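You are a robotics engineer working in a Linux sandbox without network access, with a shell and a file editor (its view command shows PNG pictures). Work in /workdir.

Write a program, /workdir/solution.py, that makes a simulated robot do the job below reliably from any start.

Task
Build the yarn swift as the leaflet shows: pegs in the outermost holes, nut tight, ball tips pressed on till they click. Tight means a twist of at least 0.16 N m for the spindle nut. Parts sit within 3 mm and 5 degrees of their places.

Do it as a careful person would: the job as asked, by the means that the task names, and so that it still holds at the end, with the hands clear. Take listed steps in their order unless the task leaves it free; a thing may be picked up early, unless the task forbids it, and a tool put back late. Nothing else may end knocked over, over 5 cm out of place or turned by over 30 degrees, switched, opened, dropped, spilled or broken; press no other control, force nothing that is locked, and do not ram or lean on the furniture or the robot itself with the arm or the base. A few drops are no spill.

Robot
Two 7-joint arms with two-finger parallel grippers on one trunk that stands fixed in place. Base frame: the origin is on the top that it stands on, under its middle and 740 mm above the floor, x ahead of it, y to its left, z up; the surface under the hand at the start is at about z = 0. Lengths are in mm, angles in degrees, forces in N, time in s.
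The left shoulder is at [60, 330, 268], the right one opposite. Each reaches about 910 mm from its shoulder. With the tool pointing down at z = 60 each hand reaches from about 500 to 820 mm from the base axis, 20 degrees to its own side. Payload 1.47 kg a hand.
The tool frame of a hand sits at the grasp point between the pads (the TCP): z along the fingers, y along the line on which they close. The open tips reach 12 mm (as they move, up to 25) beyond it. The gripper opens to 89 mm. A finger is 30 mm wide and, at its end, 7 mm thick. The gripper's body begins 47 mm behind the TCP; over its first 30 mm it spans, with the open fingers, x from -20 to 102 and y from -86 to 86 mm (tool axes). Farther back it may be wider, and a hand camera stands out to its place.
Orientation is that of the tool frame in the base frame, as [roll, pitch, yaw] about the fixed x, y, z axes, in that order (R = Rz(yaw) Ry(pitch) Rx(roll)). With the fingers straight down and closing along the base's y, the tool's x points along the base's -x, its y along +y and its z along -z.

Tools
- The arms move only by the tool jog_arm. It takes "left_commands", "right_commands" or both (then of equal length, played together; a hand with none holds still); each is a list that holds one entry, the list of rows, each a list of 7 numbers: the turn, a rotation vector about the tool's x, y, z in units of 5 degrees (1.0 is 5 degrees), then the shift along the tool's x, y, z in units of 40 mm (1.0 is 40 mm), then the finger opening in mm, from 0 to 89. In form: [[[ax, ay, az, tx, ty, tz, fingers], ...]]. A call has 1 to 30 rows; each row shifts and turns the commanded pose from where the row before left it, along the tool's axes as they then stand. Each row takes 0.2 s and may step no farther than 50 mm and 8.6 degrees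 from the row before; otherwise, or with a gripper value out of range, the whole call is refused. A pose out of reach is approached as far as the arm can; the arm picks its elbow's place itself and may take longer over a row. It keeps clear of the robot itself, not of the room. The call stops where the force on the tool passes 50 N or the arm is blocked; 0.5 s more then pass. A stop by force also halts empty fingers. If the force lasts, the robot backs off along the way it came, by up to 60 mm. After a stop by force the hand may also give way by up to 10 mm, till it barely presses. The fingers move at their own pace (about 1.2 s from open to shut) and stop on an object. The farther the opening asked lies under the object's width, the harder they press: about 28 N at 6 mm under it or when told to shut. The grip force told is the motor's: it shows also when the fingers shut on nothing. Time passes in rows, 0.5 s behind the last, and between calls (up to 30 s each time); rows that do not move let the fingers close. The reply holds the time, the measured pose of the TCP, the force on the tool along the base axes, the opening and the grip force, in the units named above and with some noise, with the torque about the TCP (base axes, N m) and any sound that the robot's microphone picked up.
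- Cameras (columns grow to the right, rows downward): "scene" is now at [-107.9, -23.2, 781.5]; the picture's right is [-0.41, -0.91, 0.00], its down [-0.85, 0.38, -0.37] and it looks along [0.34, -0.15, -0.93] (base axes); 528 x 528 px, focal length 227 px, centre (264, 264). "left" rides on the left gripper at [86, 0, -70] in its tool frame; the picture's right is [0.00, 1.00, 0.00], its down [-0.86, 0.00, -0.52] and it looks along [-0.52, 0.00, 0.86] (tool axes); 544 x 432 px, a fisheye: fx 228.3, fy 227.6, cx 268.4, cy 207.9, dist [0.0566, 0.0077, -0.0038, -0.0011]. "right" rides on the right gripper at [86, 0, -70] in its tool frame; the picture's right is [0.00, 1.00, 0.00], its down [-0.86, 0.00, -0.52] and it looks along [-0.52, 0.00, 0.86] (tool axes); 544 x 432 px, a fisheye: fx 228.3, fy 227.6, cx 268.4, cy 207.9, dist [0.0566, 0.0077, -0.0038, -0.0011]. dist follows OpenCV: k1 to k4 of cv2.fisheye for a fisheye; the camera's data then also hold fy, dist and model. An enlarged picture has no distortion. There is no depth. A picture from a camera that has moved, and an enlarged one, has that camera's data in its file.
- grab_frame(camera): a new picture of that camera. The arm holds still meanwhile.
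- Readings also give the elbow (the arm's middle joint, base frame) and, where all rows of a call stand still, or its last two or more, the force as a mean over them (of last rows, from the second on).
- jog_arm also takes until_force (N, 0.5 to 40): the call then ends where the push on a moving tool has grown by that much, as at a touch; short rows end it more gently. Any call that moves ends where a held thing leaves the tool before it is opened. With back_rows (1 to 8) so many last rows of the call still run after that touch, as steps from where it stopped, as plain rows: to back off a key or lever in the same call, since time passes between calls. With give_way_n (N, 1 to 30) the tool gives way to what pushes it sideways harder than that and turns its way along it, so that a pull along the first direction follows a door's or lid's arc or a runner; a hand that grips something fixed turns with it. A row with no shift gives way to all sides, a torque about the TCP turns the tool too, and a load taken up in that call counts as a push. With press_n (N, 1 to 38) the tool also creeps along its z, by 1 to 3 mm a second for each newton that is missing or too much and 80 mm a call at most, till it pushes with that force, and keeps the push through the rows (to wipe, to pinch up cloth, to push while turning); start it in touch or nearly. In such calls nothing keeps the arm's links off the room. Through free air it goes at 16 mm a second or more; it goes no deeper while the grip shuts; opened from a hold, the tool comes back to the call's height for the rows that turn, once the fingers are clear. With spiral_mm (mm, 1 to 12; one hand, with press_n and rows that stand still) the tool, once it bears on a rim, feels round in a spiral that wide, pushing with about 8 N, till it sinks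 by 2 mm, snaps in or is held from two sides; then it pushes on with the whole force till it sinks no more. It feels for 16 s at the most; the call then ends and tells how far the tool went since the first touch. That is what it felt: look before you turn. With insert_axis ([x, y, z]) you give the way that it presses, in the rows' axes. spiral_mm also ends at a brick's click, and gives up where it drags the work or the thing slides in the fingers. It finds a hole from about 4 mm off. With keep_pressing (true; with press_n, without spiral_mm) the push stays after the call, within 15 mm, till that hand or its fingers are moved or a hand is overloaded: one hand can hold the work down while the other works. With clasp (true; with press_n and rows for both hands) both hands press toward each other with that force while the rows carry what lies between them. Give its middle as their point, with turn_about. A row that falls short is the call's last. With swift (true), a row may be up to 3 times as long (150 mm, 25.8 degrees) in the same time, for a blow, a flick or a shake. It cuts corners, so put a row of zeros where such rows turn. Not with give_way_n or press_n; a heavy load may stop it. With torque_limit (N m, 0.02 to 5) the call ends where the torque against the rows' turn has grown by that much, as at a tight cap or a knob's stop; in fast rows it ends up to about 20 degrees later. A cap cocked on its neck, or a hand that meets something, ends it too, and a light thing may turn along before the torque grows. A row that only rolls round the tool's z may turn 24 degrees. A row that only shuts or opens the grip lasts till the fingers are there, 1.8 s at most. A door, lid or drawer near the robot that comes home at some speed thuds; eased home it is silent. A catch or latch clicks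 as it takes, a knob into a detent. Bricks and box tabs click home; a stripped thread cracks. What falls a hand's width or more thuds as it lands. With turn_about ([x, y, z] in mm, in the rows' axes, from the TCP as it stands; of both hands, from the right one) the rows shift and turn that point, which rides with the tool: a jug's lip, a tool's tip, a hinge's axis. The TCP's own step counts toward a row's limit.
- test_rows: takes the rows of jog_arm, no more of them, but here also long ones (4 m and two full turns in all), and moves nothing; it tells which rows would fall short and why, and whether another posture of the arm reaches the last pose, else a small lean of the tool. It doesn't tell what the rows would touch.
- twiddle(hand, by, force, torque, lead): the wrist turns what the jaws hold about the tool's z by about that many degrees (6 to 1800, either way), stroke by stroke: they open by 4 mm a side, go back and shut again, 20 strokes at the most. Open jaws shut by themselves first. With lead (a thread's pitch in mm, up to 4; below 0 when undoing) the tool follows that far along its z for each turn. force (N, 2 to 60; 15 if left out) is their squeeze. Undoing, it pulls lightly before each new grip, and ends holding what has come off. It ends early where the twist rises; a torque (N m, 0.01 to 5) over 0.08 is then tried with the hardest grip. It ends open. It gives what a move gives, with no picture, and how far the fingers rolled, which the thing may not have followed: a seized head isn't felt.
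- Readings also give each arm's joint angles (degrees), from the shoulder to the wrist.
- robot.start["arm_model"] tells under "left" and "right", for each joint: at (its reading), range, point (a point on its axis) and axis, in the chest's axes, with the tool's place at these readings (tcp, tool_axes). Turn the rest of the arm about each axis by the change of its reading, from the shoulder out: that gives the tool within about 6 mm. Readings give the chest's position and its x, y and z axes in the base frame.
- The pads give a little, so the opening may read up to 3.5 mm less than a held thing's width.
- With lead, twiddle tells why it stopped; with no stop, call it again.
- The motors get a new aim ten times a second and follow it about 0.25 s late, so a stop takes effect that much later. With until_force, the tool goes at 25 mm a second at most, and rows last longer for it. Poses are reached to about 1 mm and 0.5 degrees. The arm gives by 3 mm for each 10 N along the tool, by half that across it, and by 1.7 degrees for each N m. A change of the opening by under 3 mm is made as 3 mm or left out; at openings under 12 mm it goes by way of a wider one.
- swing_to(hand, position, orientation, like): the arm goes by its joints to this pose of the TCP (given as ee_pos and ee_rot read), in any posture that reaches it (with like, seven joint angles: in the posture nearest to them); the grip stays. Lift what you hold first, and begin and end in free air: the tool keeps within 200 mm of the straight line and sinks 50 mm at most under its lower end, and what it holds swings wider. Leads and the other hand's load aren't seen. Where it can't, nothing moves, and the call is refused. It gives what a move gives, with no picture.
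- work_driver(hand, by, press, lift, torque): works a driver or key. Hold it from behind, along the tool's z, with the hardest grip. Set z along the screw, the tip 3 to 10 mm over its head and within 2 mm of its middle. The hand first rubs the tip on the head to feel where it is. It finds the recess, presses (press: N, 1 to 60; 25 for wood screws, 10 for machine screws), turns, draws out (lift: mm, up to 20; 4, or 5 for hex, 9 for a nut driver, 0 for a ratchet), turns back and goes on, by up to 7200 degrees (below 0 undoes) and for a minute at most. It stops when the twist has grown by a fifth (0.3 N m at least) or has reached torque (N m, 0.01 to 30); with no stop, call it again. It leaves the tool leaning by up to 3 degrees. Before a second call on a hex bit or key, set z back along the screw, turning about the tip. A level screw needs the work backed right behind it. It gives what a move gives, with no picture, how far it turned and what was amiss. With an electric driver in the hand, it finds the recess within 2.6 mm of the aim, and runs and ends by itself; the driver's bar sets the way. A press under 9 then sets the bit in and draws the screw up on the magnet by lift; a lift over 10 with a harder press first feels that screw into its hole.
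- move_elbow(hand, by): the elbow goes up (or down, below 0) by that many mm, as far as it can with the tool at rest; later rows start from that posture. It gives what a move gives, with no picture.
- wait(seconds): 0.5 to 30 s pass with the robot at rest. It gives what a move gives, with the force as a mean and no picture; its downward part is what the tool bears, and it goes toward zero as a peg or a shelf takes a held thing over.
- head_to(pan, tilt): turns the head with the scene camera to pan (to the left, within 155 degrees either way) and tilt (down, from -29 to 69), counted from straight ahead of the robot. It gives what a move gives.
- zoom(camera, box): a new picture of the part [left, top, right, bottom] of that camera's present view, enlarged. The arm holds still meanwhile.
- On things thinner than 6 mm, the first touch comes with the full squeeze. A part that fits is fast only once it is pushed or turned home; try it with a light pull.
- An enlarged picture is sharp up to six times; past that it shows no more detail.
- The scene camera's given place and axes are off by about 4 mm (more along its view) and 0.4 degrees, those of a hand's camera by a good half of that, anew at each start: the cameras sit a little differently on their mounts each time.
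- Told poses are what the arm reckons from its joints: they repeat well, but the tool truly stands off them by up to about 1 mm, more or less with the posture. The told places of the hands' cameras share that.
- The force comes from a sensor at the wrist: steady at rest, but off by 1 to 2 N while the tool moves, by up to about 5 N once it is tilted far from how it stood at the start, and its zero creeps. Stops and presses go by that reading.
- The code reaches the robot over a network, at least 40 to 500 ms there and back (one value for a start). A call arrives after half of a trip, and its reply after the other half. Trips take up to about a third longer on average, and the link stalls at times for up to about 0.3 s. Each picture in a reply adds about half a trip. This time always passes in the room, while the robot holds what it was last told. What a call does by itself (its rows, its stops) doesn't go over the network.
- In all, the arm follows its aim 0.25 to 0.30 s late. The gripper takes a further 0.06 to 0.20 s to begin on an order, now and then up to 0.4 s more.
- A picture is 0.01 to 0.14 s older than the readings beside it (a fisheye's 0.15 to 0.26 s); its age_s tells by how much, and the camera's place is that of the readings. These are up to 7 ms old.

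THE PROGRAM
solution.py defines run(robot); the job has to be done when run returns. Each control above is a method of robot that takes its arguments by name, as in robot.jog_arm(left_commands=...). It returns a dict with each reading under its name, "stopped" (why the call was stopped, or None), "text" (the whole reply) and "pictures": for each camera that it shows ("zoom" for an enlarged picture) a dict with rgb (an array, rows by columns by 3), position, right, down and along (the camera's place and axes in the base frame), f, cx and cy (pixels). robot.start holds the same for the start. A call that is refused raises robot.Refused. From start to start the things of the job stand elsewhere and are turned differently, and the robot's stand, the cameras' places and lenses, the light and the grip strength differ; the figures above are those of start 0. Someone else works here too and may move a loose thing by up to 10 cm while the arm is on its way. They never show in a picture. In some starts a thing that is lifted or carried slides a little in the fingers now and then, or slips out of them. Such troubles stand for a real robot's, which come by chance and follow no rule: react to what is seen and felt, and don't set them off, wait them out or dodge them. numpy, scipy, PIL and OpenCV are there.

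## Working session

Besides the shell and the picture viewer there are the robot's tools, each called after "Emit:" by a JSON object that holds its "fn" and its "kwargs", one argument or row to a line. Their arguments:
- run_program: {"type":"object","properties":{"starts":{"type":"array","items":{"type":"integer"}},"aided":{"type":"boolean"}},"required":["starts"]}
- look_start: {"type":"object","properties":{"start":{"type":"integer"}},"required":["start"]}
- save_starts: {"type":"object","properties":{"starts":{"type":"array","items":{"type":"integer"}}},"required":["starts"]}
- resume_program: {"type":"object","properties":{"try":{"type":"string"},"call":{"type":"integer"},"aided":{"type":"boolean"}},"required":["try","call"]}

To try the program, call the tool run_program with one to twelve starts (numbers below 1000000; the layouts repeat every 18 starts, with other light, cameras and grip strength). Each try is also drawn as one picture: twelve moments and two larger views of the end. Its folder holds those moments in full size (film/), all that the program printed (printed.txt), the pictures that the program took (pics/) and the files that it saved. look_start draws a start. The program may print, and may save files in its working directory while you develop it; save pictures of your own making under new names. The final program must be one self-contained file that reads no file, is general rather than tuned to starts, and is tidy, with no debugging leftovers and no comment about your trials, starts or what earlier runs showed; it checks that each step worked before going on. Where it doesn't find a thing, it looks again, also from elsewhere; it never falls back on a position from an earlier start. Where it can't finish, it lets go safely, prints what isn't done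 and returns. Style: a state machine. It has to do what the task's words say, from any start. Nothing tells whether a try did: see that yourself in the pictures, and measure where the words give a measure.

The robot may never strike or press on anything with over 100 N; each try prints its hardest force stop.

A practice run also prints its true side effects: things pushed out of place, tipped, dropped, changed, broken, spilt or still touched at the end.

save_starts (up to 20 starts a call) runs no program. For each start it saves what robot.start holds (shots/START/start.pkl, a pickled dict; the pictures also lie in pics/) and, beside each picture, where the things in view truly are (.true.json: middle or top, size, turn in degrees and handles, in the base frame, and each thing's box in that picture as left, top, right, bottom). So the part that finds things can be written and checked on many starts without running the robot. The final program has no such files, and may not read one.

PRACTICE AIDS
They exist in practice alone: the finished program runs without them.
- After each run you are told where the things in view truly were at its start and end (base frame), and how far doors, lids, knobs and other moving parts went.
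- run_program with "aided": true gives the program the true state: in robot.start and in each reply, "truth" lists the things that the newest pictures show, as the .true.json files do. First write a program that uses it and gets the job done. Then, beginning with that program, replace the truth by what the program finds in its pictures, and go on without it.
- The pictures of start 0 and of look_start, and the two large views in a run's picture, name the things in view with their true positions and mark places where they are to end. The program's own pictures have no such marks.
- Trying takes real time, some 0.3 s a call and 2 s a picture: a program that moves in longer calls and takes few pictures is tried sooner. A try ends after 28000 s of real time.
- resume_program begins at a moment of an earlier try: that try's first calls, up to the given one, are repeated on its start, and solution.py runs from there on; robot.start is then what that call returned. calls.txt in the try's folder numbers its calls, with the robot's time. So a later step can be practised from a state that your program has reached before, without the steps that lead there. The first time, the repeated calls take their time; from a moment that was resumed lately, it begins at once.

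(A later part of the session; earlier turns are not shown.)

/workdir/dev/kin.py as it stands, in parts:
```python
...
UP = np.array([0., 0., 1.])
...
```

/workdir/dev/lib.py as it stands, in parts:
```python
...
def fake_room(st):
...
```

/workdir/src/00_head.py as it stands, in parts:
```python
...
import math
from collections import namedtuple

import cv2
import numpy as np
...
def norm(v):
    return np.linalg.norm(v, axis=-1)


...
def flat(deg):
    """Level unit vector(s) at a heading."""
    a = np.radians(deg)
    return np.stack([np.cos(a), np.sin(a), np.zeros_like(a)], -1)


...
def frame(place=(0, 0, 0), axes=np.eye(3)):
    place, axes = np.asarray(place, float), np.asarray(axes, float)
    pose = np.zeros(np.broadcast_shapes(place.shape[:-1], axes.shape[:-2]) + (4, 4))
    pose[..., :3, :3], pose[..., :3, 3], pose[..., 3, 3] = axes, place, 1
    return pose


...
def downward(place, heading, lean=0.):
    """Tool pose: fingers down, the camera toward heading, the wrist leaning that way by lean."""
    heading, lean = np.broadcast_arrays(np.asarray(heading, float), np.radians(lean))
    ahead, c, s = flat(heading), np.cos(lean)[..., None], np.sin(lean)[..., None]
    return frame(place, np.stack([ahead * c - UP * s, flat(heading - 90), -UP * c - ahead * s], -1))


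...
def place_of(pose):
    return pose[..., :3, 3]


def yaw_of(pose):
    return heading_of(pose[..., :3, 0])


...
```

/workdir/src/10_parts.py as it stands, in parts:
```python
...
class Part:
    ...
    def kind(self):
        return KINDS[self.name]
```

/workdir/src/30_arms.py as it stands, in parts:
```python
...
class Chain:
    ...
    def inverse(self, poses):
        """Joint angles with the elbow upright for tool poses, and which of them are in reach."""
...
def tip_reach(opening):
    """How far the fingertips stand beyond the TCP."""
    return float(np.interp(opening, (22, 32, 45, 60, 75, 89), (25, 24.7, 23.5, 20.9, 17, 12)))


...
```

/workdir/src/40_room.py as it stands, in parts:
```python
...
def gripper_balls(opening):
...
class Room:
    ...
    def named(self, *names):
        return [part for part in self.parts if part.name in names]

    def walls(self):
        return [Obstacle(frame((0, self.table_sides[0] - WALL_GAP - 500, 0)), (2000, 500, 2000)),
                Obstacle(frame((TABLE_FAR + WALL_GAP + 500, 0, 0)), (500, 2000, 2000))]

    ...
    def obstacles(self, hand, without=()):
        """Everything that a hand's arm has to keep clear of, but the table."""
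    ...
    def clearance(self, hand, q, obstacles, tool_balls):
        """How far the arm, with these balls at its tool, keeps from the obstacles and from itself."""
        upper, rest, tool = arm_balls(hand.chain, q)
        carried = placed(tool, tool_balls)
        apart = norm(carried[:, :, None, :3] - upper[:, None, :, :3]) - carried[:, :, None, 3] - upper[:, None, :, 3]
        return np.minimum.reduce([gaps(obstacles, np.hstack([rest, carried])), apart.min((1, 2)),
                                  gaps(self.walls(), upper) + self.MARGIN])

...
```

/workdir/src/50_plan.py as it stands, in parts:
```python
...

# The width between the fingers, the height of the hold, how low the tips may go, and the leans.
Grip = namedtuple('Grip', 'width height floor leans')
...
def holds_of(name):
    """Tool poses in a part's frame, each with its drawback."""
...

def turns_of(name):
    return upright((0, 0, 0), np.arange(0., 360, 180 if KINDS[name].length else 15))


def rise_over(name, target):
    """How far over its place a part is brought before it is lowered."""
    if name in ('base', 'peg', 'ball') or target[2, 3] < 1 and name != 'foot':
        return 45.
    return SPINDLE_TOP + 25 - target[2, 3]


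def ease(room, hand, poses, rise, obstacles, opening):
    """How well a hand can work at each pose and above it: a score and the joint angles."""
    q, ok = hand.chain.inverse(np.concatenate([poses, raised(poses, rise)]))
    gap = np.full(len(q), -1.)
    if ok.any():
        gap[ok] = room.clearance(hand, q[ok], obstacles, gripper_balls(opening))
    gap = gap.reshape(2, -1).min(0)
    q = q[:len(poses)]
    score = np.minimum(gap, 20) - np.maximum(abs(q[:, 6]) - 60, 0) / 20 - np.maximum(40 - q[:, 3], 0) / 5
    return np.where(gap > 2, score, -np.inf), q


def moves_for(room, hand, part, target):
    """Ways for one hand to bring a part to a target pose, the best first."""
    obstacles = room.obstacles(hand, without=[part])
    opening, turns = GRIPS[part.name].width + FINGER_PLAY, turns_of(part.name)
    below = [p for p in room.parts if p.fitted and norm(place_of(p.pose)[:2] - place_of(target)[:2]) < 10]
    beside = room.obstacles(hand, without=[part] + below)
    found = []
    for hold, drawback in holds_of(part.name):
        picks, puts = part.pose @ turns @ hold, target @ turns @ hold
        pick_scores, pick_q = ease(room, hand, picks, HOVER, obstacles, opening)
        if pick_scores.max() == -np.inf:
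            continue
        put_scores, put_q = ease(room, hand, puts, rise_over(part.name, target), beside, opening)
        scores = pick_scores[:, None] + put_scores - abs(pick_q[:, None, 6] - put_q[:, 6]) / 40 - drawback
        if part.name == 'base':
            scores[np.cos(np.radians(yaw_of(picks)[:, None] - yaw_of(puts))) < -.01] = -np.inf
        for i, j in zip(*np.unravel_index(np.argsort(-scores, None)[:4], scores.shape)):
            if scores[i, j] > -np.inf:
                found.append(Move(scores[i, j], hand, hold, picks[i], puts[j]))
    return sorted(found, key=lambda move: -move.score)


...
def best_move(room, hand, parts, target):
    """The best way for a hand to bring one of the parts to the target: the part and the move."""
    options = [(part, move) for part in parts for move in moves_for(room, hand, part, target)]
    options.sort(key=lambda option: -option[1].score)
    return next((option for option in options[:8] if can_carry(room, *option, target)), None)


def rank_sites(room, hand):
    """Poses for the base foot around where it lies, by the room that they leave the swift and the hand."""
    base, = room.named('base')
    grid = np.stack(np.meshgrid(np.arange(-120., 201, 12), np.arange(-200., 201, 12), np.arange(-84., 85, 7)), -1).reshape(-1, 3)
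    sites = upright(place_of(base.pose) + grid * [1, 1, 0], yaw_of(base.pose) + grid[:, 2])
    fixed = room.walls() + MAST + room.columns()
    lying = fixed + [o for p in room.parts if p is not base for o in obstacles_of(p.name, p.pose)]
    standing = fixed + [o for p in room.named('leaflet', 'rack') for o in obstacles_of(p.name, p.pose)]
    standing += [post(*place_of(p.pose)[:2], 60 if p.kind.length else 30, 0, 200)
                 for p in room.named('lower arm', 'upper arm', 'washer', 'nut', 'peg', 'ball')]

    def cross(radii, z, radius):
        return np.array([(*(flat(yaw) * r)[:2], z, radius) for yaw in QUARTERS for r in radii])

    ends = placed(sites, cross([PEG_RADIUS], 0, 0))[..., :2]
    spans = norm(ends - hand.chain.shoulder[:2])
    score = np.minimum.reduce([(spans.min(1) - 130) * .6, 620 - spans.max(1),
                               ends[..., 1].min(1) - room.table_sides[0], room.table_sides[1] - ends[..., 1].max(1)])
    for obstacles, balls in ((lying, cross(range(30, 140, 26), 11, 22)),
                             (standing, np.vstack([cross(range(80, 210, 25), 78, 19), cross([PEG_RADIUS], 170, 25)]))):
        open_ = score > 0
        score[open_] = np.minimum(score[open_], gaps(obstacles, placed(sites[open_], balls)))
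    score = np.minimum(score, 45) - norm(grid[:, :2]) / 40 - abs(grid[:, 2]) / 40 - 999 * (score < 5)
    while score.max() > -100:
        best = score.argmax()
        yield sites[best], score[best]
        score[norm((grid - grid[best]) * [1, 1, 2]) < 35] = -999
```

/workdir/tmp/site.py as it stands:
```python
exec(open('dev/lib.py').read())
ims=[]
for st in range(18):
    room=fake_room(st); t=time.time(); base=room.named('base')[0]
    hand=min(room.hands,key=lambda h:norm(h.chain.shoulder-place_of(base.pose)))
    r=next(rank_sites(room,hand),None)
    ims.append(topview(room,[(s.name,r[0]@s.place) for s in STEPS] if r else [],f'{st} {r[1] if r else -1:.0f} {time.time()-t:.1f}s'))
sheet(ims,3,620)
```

View /workdir/tmp/a.png

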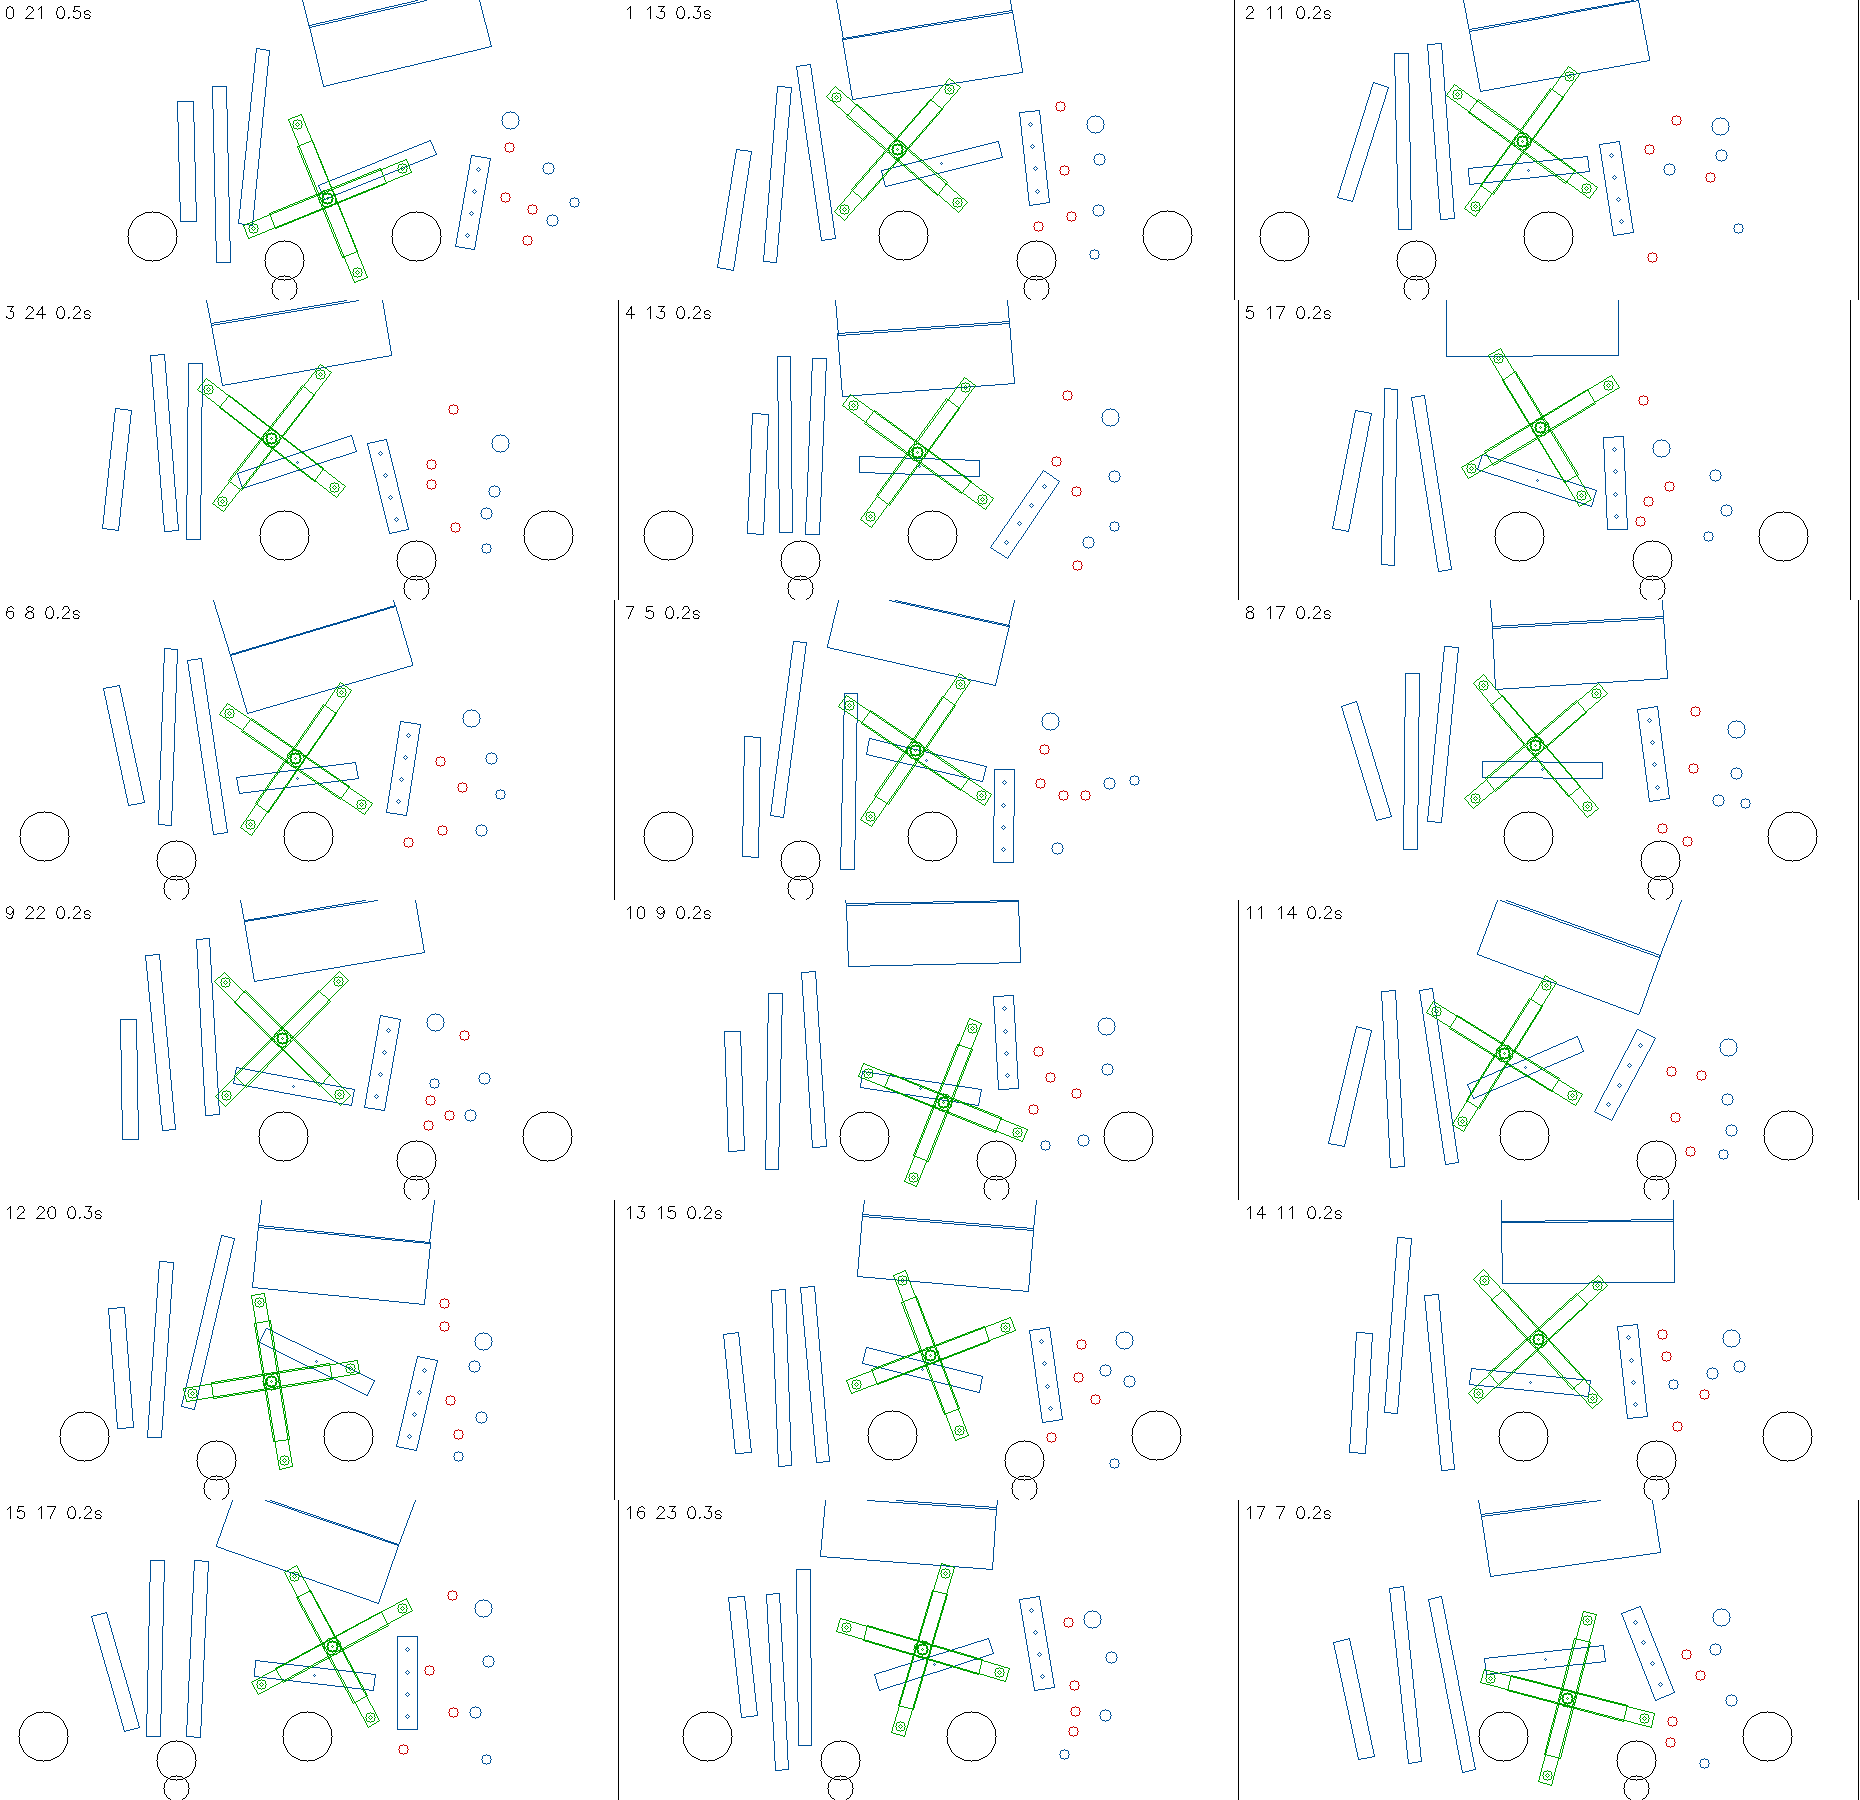

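```bash
cd /workdir && cat > tmp/reh.py <<'EOF'
exec(open('dev/lib.py').read())
import copy
def park(room,h):
    for az in ((60,30,0) if h.name=='left' else (-60,-30,0)):
        P=downward(h.chain.shoulder*[1,1,0]+flat(az)*250+UP*580,az); q,ok=h.chain.inverse(P)
        if ok[0] and room.clearance(h,q,room.walls(),gripper_balls(89))[0]>25: break
    h.readings[h.name+'_joint angles']=q[0]
for st in map(int,sys.argv[1:]):
  room=fake_room(st); base=room.named('base')[0]
  for h in room.hands: park(room,h)
  hand=min(room.hands,key=lambda h:norm(h.chain.shoulder-place_of(base.pose))); other=[h for h in room.hands if h is not hand][0]
  parts0=room.parts
  for n,(site,sc) in enumerate(rank_sites(room,hand)):
    if n>5: break
    room.parts=copy.deepcopy(parts0); t=time.time(); s=''; good=True
    for step in STEPS:
        T=site@step.place; c=[p for p in room.named(step.name) if not p.fitted]
        r=best_move(room,hand,c,T)
        if r: p,m=r; s+=f' {step.name[0]}{m.score:.0f}'
        else:
            p=c[0]; b=[x for x in room.parts if x.fitted and norm(place_of(x.pose)[:2]-place_of(T)[:2])<10]
            put=max(ease(room,hand,T@turns_of(p.name)@h,rise_over(p.name,T),room.obstacles(hand,without=b+[p]),GRIPS[p.name].width+14)[0].max() for h,_ in holds_of(p.name))
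            s+=f' {step.name[0]}'+('R' if put>-99 and not p.kind.length else 'X'); good&=s[-1]=='R'
        p.pose,p.fitted=T,True
    print(st,place_of(site)[:2].round(),'%.0f sc%.0f'%(yaw_of(site),sc),s,'%.0fs'%(time.time()-t)); room.parts=parts0
    if good: break
EOF
(python3 tmp/reh.py 0 1 2 3 4 5 6 7 8 > tmp/o1 &  python3 tmp/reh.py 9 10 11 12 13 14 15 16 17 > tmp/o2; wait); cat tmp/o1 tmp/o2
```

```text
0 [ 153. -110.] 112 sc21  bX f37 s40 w40 l35 u36 w40 n40 p40 p29 p29 pR b40 b40 b40 b40 3s
0 [ 177. -110.] -164 sc21  bX f36 s40 w40 l36 u36 w40 n40 p40 p29 p29 pR b40 b40 b40 b40 3s
0 [ 189. -122.] 105 sc20  b36 f37 s40 w40 l35 u36 w40 n40 p40 p29 p29 pR b40 b40 b40 b40 3s
1 [276. 347.] 139 sc13  b40 f38 sX w40 l37 u34 w40 n23 p29 p40 p40 p40 b32 b40 b40 b27 1s
1 [276. 335.] 48 sc11  bX f38 sX w40 l35 u36 w40 n23 p40 p29 p40 p40 b40 b32 b40 b27 2s
1 [240. 275.] 118 sc10  b40 f38 sX w35 l37 u34 w35 nX p29 p29 p40 p40 b32 b40 b40 b27 5s
1 [264. 371.] 55 sc8  bX f38 sX w35 l33 u36 w40 n23 p40 p29 p40 p40 b40 b32 b40 b27 4s
1 [252. 323.] 132 sc7  b40 f38 sX w35 l37 u34 w35 nX p29 p29 p40 p40 b32 b40 b40 b27 2s
1 [228. 275.] 27 sc6  bX fX sX wX lX uX w35 nX p40 p29 p29 p40 b40 b32 b40 b27 1s
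2 [ 296. -265.] 54 sc11  b23 f35 s40 w40 l38 u40 w40 n40 p40 p40 p29 p29 b40 b40 b40 b40 1s
3 [305. 361.] 52 sc24  bX f39 s40 w40 l30 u40 w40 n37 p40 p29 p40 p40 b40 b32 b40 b40 4s
3 [305. 361.] 143 sc23  b38 f37 s40 w40 l32 u37 w40 n37 p29 p40 p40 p40 b32 b40 b40 b40 4s
4 [ 270. -295.] 144 sc13  bX f27 sX w35 l33 u35 w40 n40 p40 p29 p40 p29 b40 b32 b40 b40 3s
4 [ 270. -295.] 53 sc12  b36 f27 sX w35 l32 u37 w40 n40 p40 p40 p29 p29 b40 b40 b32 b40 3s
4 [ 270. -331.] 46 sc12  b36 f27 sX w35 l31 u37 w40 n40 p40 p40 p29 p29 b40 b40 b32 b40 5s
4 [ 282. -331.] 137 sc11  bX f27 sX w40 l33 u35 w40 n40 p40 p29 p40 p29 b40 b32 b40 b40 4s
4 [ 234. -307.] 53 sc8  b35 fX sX wX lX uX w35 nX p40 p29 p29 p40 b40 b40 b32 b40 2s
4 [ 258. -355.] 130 sc7  bX f27 sX w35 l33 u35 w35 n40 p29 p29 p32 p29 b40 b32 b40 b40 2s
5 [332. 279.] 121 sc17  bX f37 s40 w40 l40 u36 w38 n40 p40 p40 p40 p40 b40 b40 b40 b19 3s
5 [320. 267.] 30 sc17  bX f36 s40 w40 l37 u39 w38 n40 p40 p40 p40 p40 b40 b40 b37 b19 6s
5 [344. 291.] 37 sc16  bX f36 s40 w40 l37 u39 w38 n40 p40 p40 p40 p40 b40 b40 b40 b19 1s
5 [296. 267.] 121 sc16  bX f37 s40 w40 l40 u36 w38 n40 p40 p40 p40 p40 b40 b40 b36 b19 1s
5 [284. 267.] 30 sc16  bX f35 s40 w40 l35 u36 w38 n40 p40 p40 p40 p40 b40 b40 b36 b19 2s
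5 [332. 303.] 135 sc15  bX f37 s40 w40 l40 u36 w38 n40 p40 p40 p40 p40 b40 b40 b40 b19 1s
6 [ 253. -300.] 55 sc8  bX f40 sX w35 l35 u37 w35 n40 p40 p29 p29 p40 b40 b40 b32 b40 2s
6 [ 265. -276.] 146 sc7  bX f38 sX w35 l36 u35 w40 n40 p40 p29 p40 p40 b40 b36 b40 b40 2s
6 [ 241. -312.] 139 sc6  bX f38 sX w35 l37 u35 w35 nX p40 p29 p40 p40 b40 b32 b40 b40 2s
6 [ 229. -360.] 125 sc6  bX fX sX wX lX uX w35 nX p29 p29 p40 p40 b40 b34 b40 b40 1s
6 [ 193. -336.] 132 sc5  bX fX sX wX lX uX wX nX p29 p29 p40 p40 b40 b40 b40 b40 1s
6 [ 229. -360.] 34 sc5  bX fX sX wX lX uX w35 nX p40 p29 p29 p40 b40 b40 b36 b40 1s
7 [ 274. -288.] 56 sc5  b38 f33 sX w40 l35 u37 w40 n40 p40 p29 p29 p29 b40 b40 b38 b40 1s
7 [ 274. -288.] 147 sc3  bX f31 sX w40 l37 u35 w40 n40 p40 p29 p29 p29 b40 b40 b40 b40 1s
8 [285. 310.] 41 sc17  bX f40 s40 w40 l34 u37 w40 n23 p40 p29 p40 p40 b40 b31 b27 b24 1s
8 [285. 346.] 139 sc16  b26 f38 s40 w40 l36 u35 w40 n23 p29 p40 p40 p40 b32 b40 b26 b24 1s
9 [304. 334.] 136 sc22  bX f36 s40 w40 l40 u37 w40 n40 p32 p40 p40 p40 b32 b39 b40 b32 3s
9 [304. 334.] 45 sc20  bX f35 s40 w40 l38 u40 w40 n40 p40 p34 p40 p40 b40 b33 b40 b32 3s
9 [280. 298.] 38 sc14  bX f35 s40 w40 l35 u37 w40 n40 p40 p30 p40 p40 b40 b31 b40 b31 2s
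9 [292. 298.] 129 sc14  bX f36 s40 w40 l37 u35 w40 n40 p40 p40 p40 p40 b40 b39 b40 b32 3s
9 [340. 358.] 45 sc10  bX f35 s40 w40 l38 u40 w40 n40 p40 p40 p40 p40 b40 b39 b40 b32 1s
9 [340. 346.] 136 sc9  bX f36 s40 w40 l40 u37 w40 n40 p40 p40 p40 p40 b40 b39 b40 b32 2s
10 [143. 132.] 158 sc9  b38 f34 sX w35 l35 u37 wR n34 p40 p40 p40 p40 b40 b40 b40 b31 4s
10 [143. 120.] 67 sc9  b34 f38 s40 w40 l37 u35 wR n34 p40 p40 p40 p40 b40 b40 b40 b32 2s
11 [266. 379.] 148 sc14  b36 f38 sX w35 l37 u35 w33 n27 p29 p40 p40 p40 b32 b40 b40 b29 3s
11 [266. 271.] 29 sc13  bX f38 sX w35 l35 u37 w33 n27 p40 p40 p40 p40 b40 b40 b40 b29 3s
11 [278. 379.] 57 sc13  bX f38 s40 w40 l35 u37 w34 n27 p40 p29 p40 p40 b40 b32 b40 b29 1s
11 [290. 259.] 113 sc12  b36 f38 s40 w40 l40 u35 w35 n27 p40 p40 p40 p39 b40 b40 b40 b29 2s
12 [ 197. -140.] 99 sc20  b40 f39 s40 w40 l35 u36 w40 n40 p40 p29 p29 p29 b40 b40 b40 b40 3s
13 [261. 233.] 111 sc15  b35 f38 s40 w40 l35 u35 w35 nR p40 p40 p40 p40 b40 b40 b40 b23 5s
14 [302. 295.] 42 sc11  bX f35 s40 w40 l35 u40 w40 n40 p40 p40 p40 p40 b40 b39 b40 b32 3s
14 [278. 367.] 56 sc11  bX f35 sX w40 l35 u32 w40 n40 p40 p29 p40 p40 b40 b32 b39 b40 3s
14 [266. 379.] 147 sc11  bX f37 sX w35 l37 u35 w40 n40 p29 p40 p40 p40 b32 b40 b39 b40 2s
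14 [278. 343.] 140 sc11  bX f37 sX w40 l37 u35 w40 n40 p29 p40 p40 p40 b32 b39 b40 b32 3s
14 [290. 283.] 126 sc11  bX f37 s40 w40 l37 u35 w40 n40 p40 p40 p40 p40 b40 b39 b40 b32 2s
14 [266. 319.] 42 sc9  bX f35 sX w35 l35 u37 w40 n40 p40 p29 p40 p40 b40 b32 b39 b40 2s
15 [ 283. -391.] 118 sc17  bX f38 s40 w40 l37 u35 w40 n40 p40 p29 p40 p40 b40 b32 b40 b36 2s
15 [ 283. -391.] 27 sc14  bX f40 s40 w40 l35 u37 w40 n40 p40 p40 p29 p40 b40 b40 b32 b36 1s
15 [ 259. -367.] 34 sc11  bX f40 sX w35 l35 u37 w40 n40 p40 p40 p29 p40 b40 b40 b32 b36 1s
15 [ 259. -295.] 55 sc11  bX f40 sX w35 l35 u37 w40 n40 p40 p40 p29 p40 b40 b40 b32 b36 1s
15 [ 259. -367.] 125 sc11  bX f38 sX w35 l37 u35 w40 n40 p40 p29 p40 p40 b40 b32 b40 b36 1s
15 [ 271. -331.] 132 sc9  bX f38 sX w35 l37 u35 w40 n40 p40 p29 p40 p40 b40 b32 b40 b36 1s
16 [ 275. -207.] 164 sc23  bX f38 s40 w40 l29 u36 w40 n40 p40 p40 p40 p40 b40 b40 b40 b40 5s
16 [ 275. -219.] 73 sc23  b37 f39 s40 w40 l27 u39 w40 n40 p40 p40 p40 p40 b40 b40 b40 b40 5s
17 [154. 171.] 75 sc7  b40 f38 sX w35 lX u35 w32 nX p29 p29 p40 p40 b40 b40 b29 b32 8s
17 [154. 171.] 166 sc5  b38 f39 sX w35 lX u37 w32 nX p40 p40 p40 p29 b40 b40 b27 b32 2s
17 [310. 195.] 124 sc4  b39 f37 s40 w40 lX u36 w32 nR p29 p40 p40 p40 b40 b40 b40 b32 3s
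17 [310. 183.] 33 sc4  b36 f39 s40 w40 lX u39 w32 nR p40 p29 p40 p40 b40 b40 b40 b32 2s
17 [334. 135.] 131 sc1  b33 f38 s40 w40 lX u36 w32 nR p29 p40 p37 p33 b40 b40 b40 b31 1s
17 [322. 135.] 40 sc1  b37 f37 s40 w40 lX u39 w32 nR p40 p29 p40 p40 b40 b40 b40 b32 2s
```

```bash
cd /workdir && python3 - <<'EOF'
s=open('src/50_plan.py').read()
a=s.index("# The width between the fingers"); b=s.index("def turns_of")
s=s[:a]+'''# How a part is taken: the width between the fingers, the height of the hold, how low the tips
# may go, and the choices of lean, of the place along a bar and of the camera's heading.
Grip = namedtuple('Grip', 'width height floor leans offsets headings', defaults=((0,), (0,)))
GRIPS = {
    'base': Grip(8.2, 78, 58, (0, 15, 28), (0,), range(0, 180, 15)),
    'foot': Grip(40, 12, 2.5, (0, 12), (68,)),
    'lower arm': Grip(34, 10, 2, (0, 12, -12), (44, 70), (180, 0)),
    'upper arm': Grip(34, 10, 2, (0, 12, -12), (44, 70), (180, 0)),
    'spacer': Grip(38, 34, 27, (0, 12, -12)),
    'washer': Grip(32.6, 4, 1.3, (0, 7, -7)),
    'nut': Grip(26, 7, 2, (0,)),
    'peg': Grip(14, 62, 45, (0, 15, -15)),
    'ball': Grip(27.8, 10, 1.5, (0, 12, -12)),
}

# hold is the tool's pose in the part's frame; pick and put are the tool's poses in the room.
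Move = namedtuple('Move', 'score hand hold pick put')


def holds_of(name):
    """Tool poses in a part's frame, each with its drawback."""
    grip, found = GRIPS[name], []
    for lean, offset, heading in product(grip.leans, grip.offsets, grip.headings):
        a = math.radians(lean)
        beyond = (grip.height - grip.floor - 15 * abs(math.sin(a))) / math.cos(a)
        pose = downward((offset, 0, grip.height), heading, lean) @ frame((0, 0, beyond - tip_reach(grip.width)))
        found.append((pose, abs(lean) * 12 / max(*grip.leans, 1) + offset / 3 - grip.offsets[0] / 3))
    return found


'''+s[b:]
s=s.replace("np.maximum(40 - q[:, 3], 0) / 5","np.maximum(abs(q[:, 3] - 104) - 64, 0) / 2")
s=s.replace('''        if part.name == 'base':
            scores[np.cos(np.radians(yaw_of(picks)[:, None] - yaw_of(puts))) < -.01] = -np.inf
''','')
s=s.replace('''    spans = norm(ends - hand.chain.shoulder[:2])
    score = np.minimum.reduce([(spans.min(1) - 130) * .6, 620 - spans.max(1),
''','''    spans = norm(ends - hand.chain.shoulder[:2])
    score = np.minimum.reduce([norm(place_of(sites)[:, :2] - hand.chain.shoulder[:2]) - 195,
                               spans.min(1) - 130, 620 - spans.max(1), ends[..., 0].min(1) - 60,
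''')
s=s.replace("np.arange(-120., 201, 12), np.arange(-200., 201, 12), np.arange(-84., 85, 7)","np.arange(-100., 241, 10), np.arange(-200., 201, 10), np.arange(-85., 86, 5)")
s=s.replace("    score = np.minimum(score, 45) - norm(grid[:, :2]) / 40 - abs(grid[:, 2]) / 40 - 999 * (score < 5)","    score = np.minimum(score, 45) - norm(grid[:, :2]) / 60 - abs(grid[:, 2]) / 40 - 999 * (score < 5)")
open('src/50_plan.py','w').write(s)
s=open('src/00_head.py').read()
s=s.replace("from collections import namedtuple\n","from collections import namedtuple\nfrom itertools import product\n")
open('src/00_head.py','w').write(s)
EOF
(python3 tmp/reh.py 0 1 2 3 4 5 6 7 8 > tmp/o1 &  python3 tmp/reh.py 9 10 11 12 13 14 15 16 17 > tmp/o2; wait); cat tmp/o1 tmp/o2; python3 tmp/site.py
```

```text
0 [ 295. -224.] 152 sc25  b33 f36 s39 w39 l40 u37 w40 n40 p36 p28 p24 pR b40 b40 b40 b37 1s
1 [270. 365.] 144 sc15  b34 f37 s28 w26 l38 u36 w36 n20 p28 p36 p40 p40 b28 b40 b40 b23 2s
2 [ 294. -271.] 51 sc13  b31 f35 s37 w38 l38 u40 w39 n39 p39 p35 p28 p28 b40 b40 b39 b39 2s
3 [295. 367.] 143 sc35  b33 f37 s37 w37 l35 u38 w38 n36 p28 p36 p40 p40 b28 b40 b40 b40 2s
4 [ 274. -309.] 48 sc18  b31 f26 s28 w27 l33 u38 w36 n37 p40 p36 p28 p27 b40 b40 b28 b40 2s
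5 [280. 387.] 62 sc22  b29 f35 s36 w36 l38 u39 w36 n38 p40 p28 p36 p38 b40 b28 b40 b19 2s
6 [ 265. -284.] 57 sc7  b29 f38 s28 w26 l36 u38 w36 n37 p40 p36 p28 p38 b40 b40 b33 b37 4s
7 [ 280. -286.] 57 sc5  b33 f33 s36 w36 l37 u39 w37 n38 p34 p27 p25 p27 b40 b40 b40 b40 3s
8 [285. 334.] 45 sc27  b30 f40 s36 w36 l36 u39 w37 n21 p40 p28 p36 p40 b40 b28 b23 b20 3s
9 [304. 336.] 45 sc29  b27 f35 s37 w38 l38 u40 w39 n39 p40 p32 p36 p39 b40 b34 b40 b28 2s
10 [319. 208.] 126 sc11  b32 f37 s40 w40 l39 u37 wR n34 p28 p40 p40 p40 b40 b40 b40 b40 2s
11 [270. 387.] 148 sc19  b31 f37 s28 w36 l39 u37 w24 n24 p28 p36 p40 p36 b28 b40 b40 b25 1s
12 [ 315. -122.] 29 sc3  b33 f38 s40 w40 l39 u37 w40 n40 p39 p28 p26 p24 b40 b40 b39 b39 1s
13 [265. 243.] 116 sc18  b32 f37 s36 w36 l38 u37 w29 nR p28 p37 p40 p40 b40 b40 b40 b20 2s
14 [274. 355.] 54 sc18  b28 f35 s28 w27 l36 u38 w36 n37 p40 p28 p36 p40 b40 b28 b39 b40 2s
15 [ 271. -397.] 118 sc23  b29 f37 s28 w36 l39 u37 w37 n37 p36 p28 p40 p39 b40 b28 b40 b36 3s
16 [ 279. -225.] 68 sc29  b33 f39 s37 w38 l30 u39 w39 n35 p40 p37 p36 p37 b40 b39 b39 b38 2s
17 [300. 197.] 121 sc6  b33 f37 s40 w40 l28 u38 w25 nR p27 p40 p40 p40 b39 b40 b40 b28 2s
```

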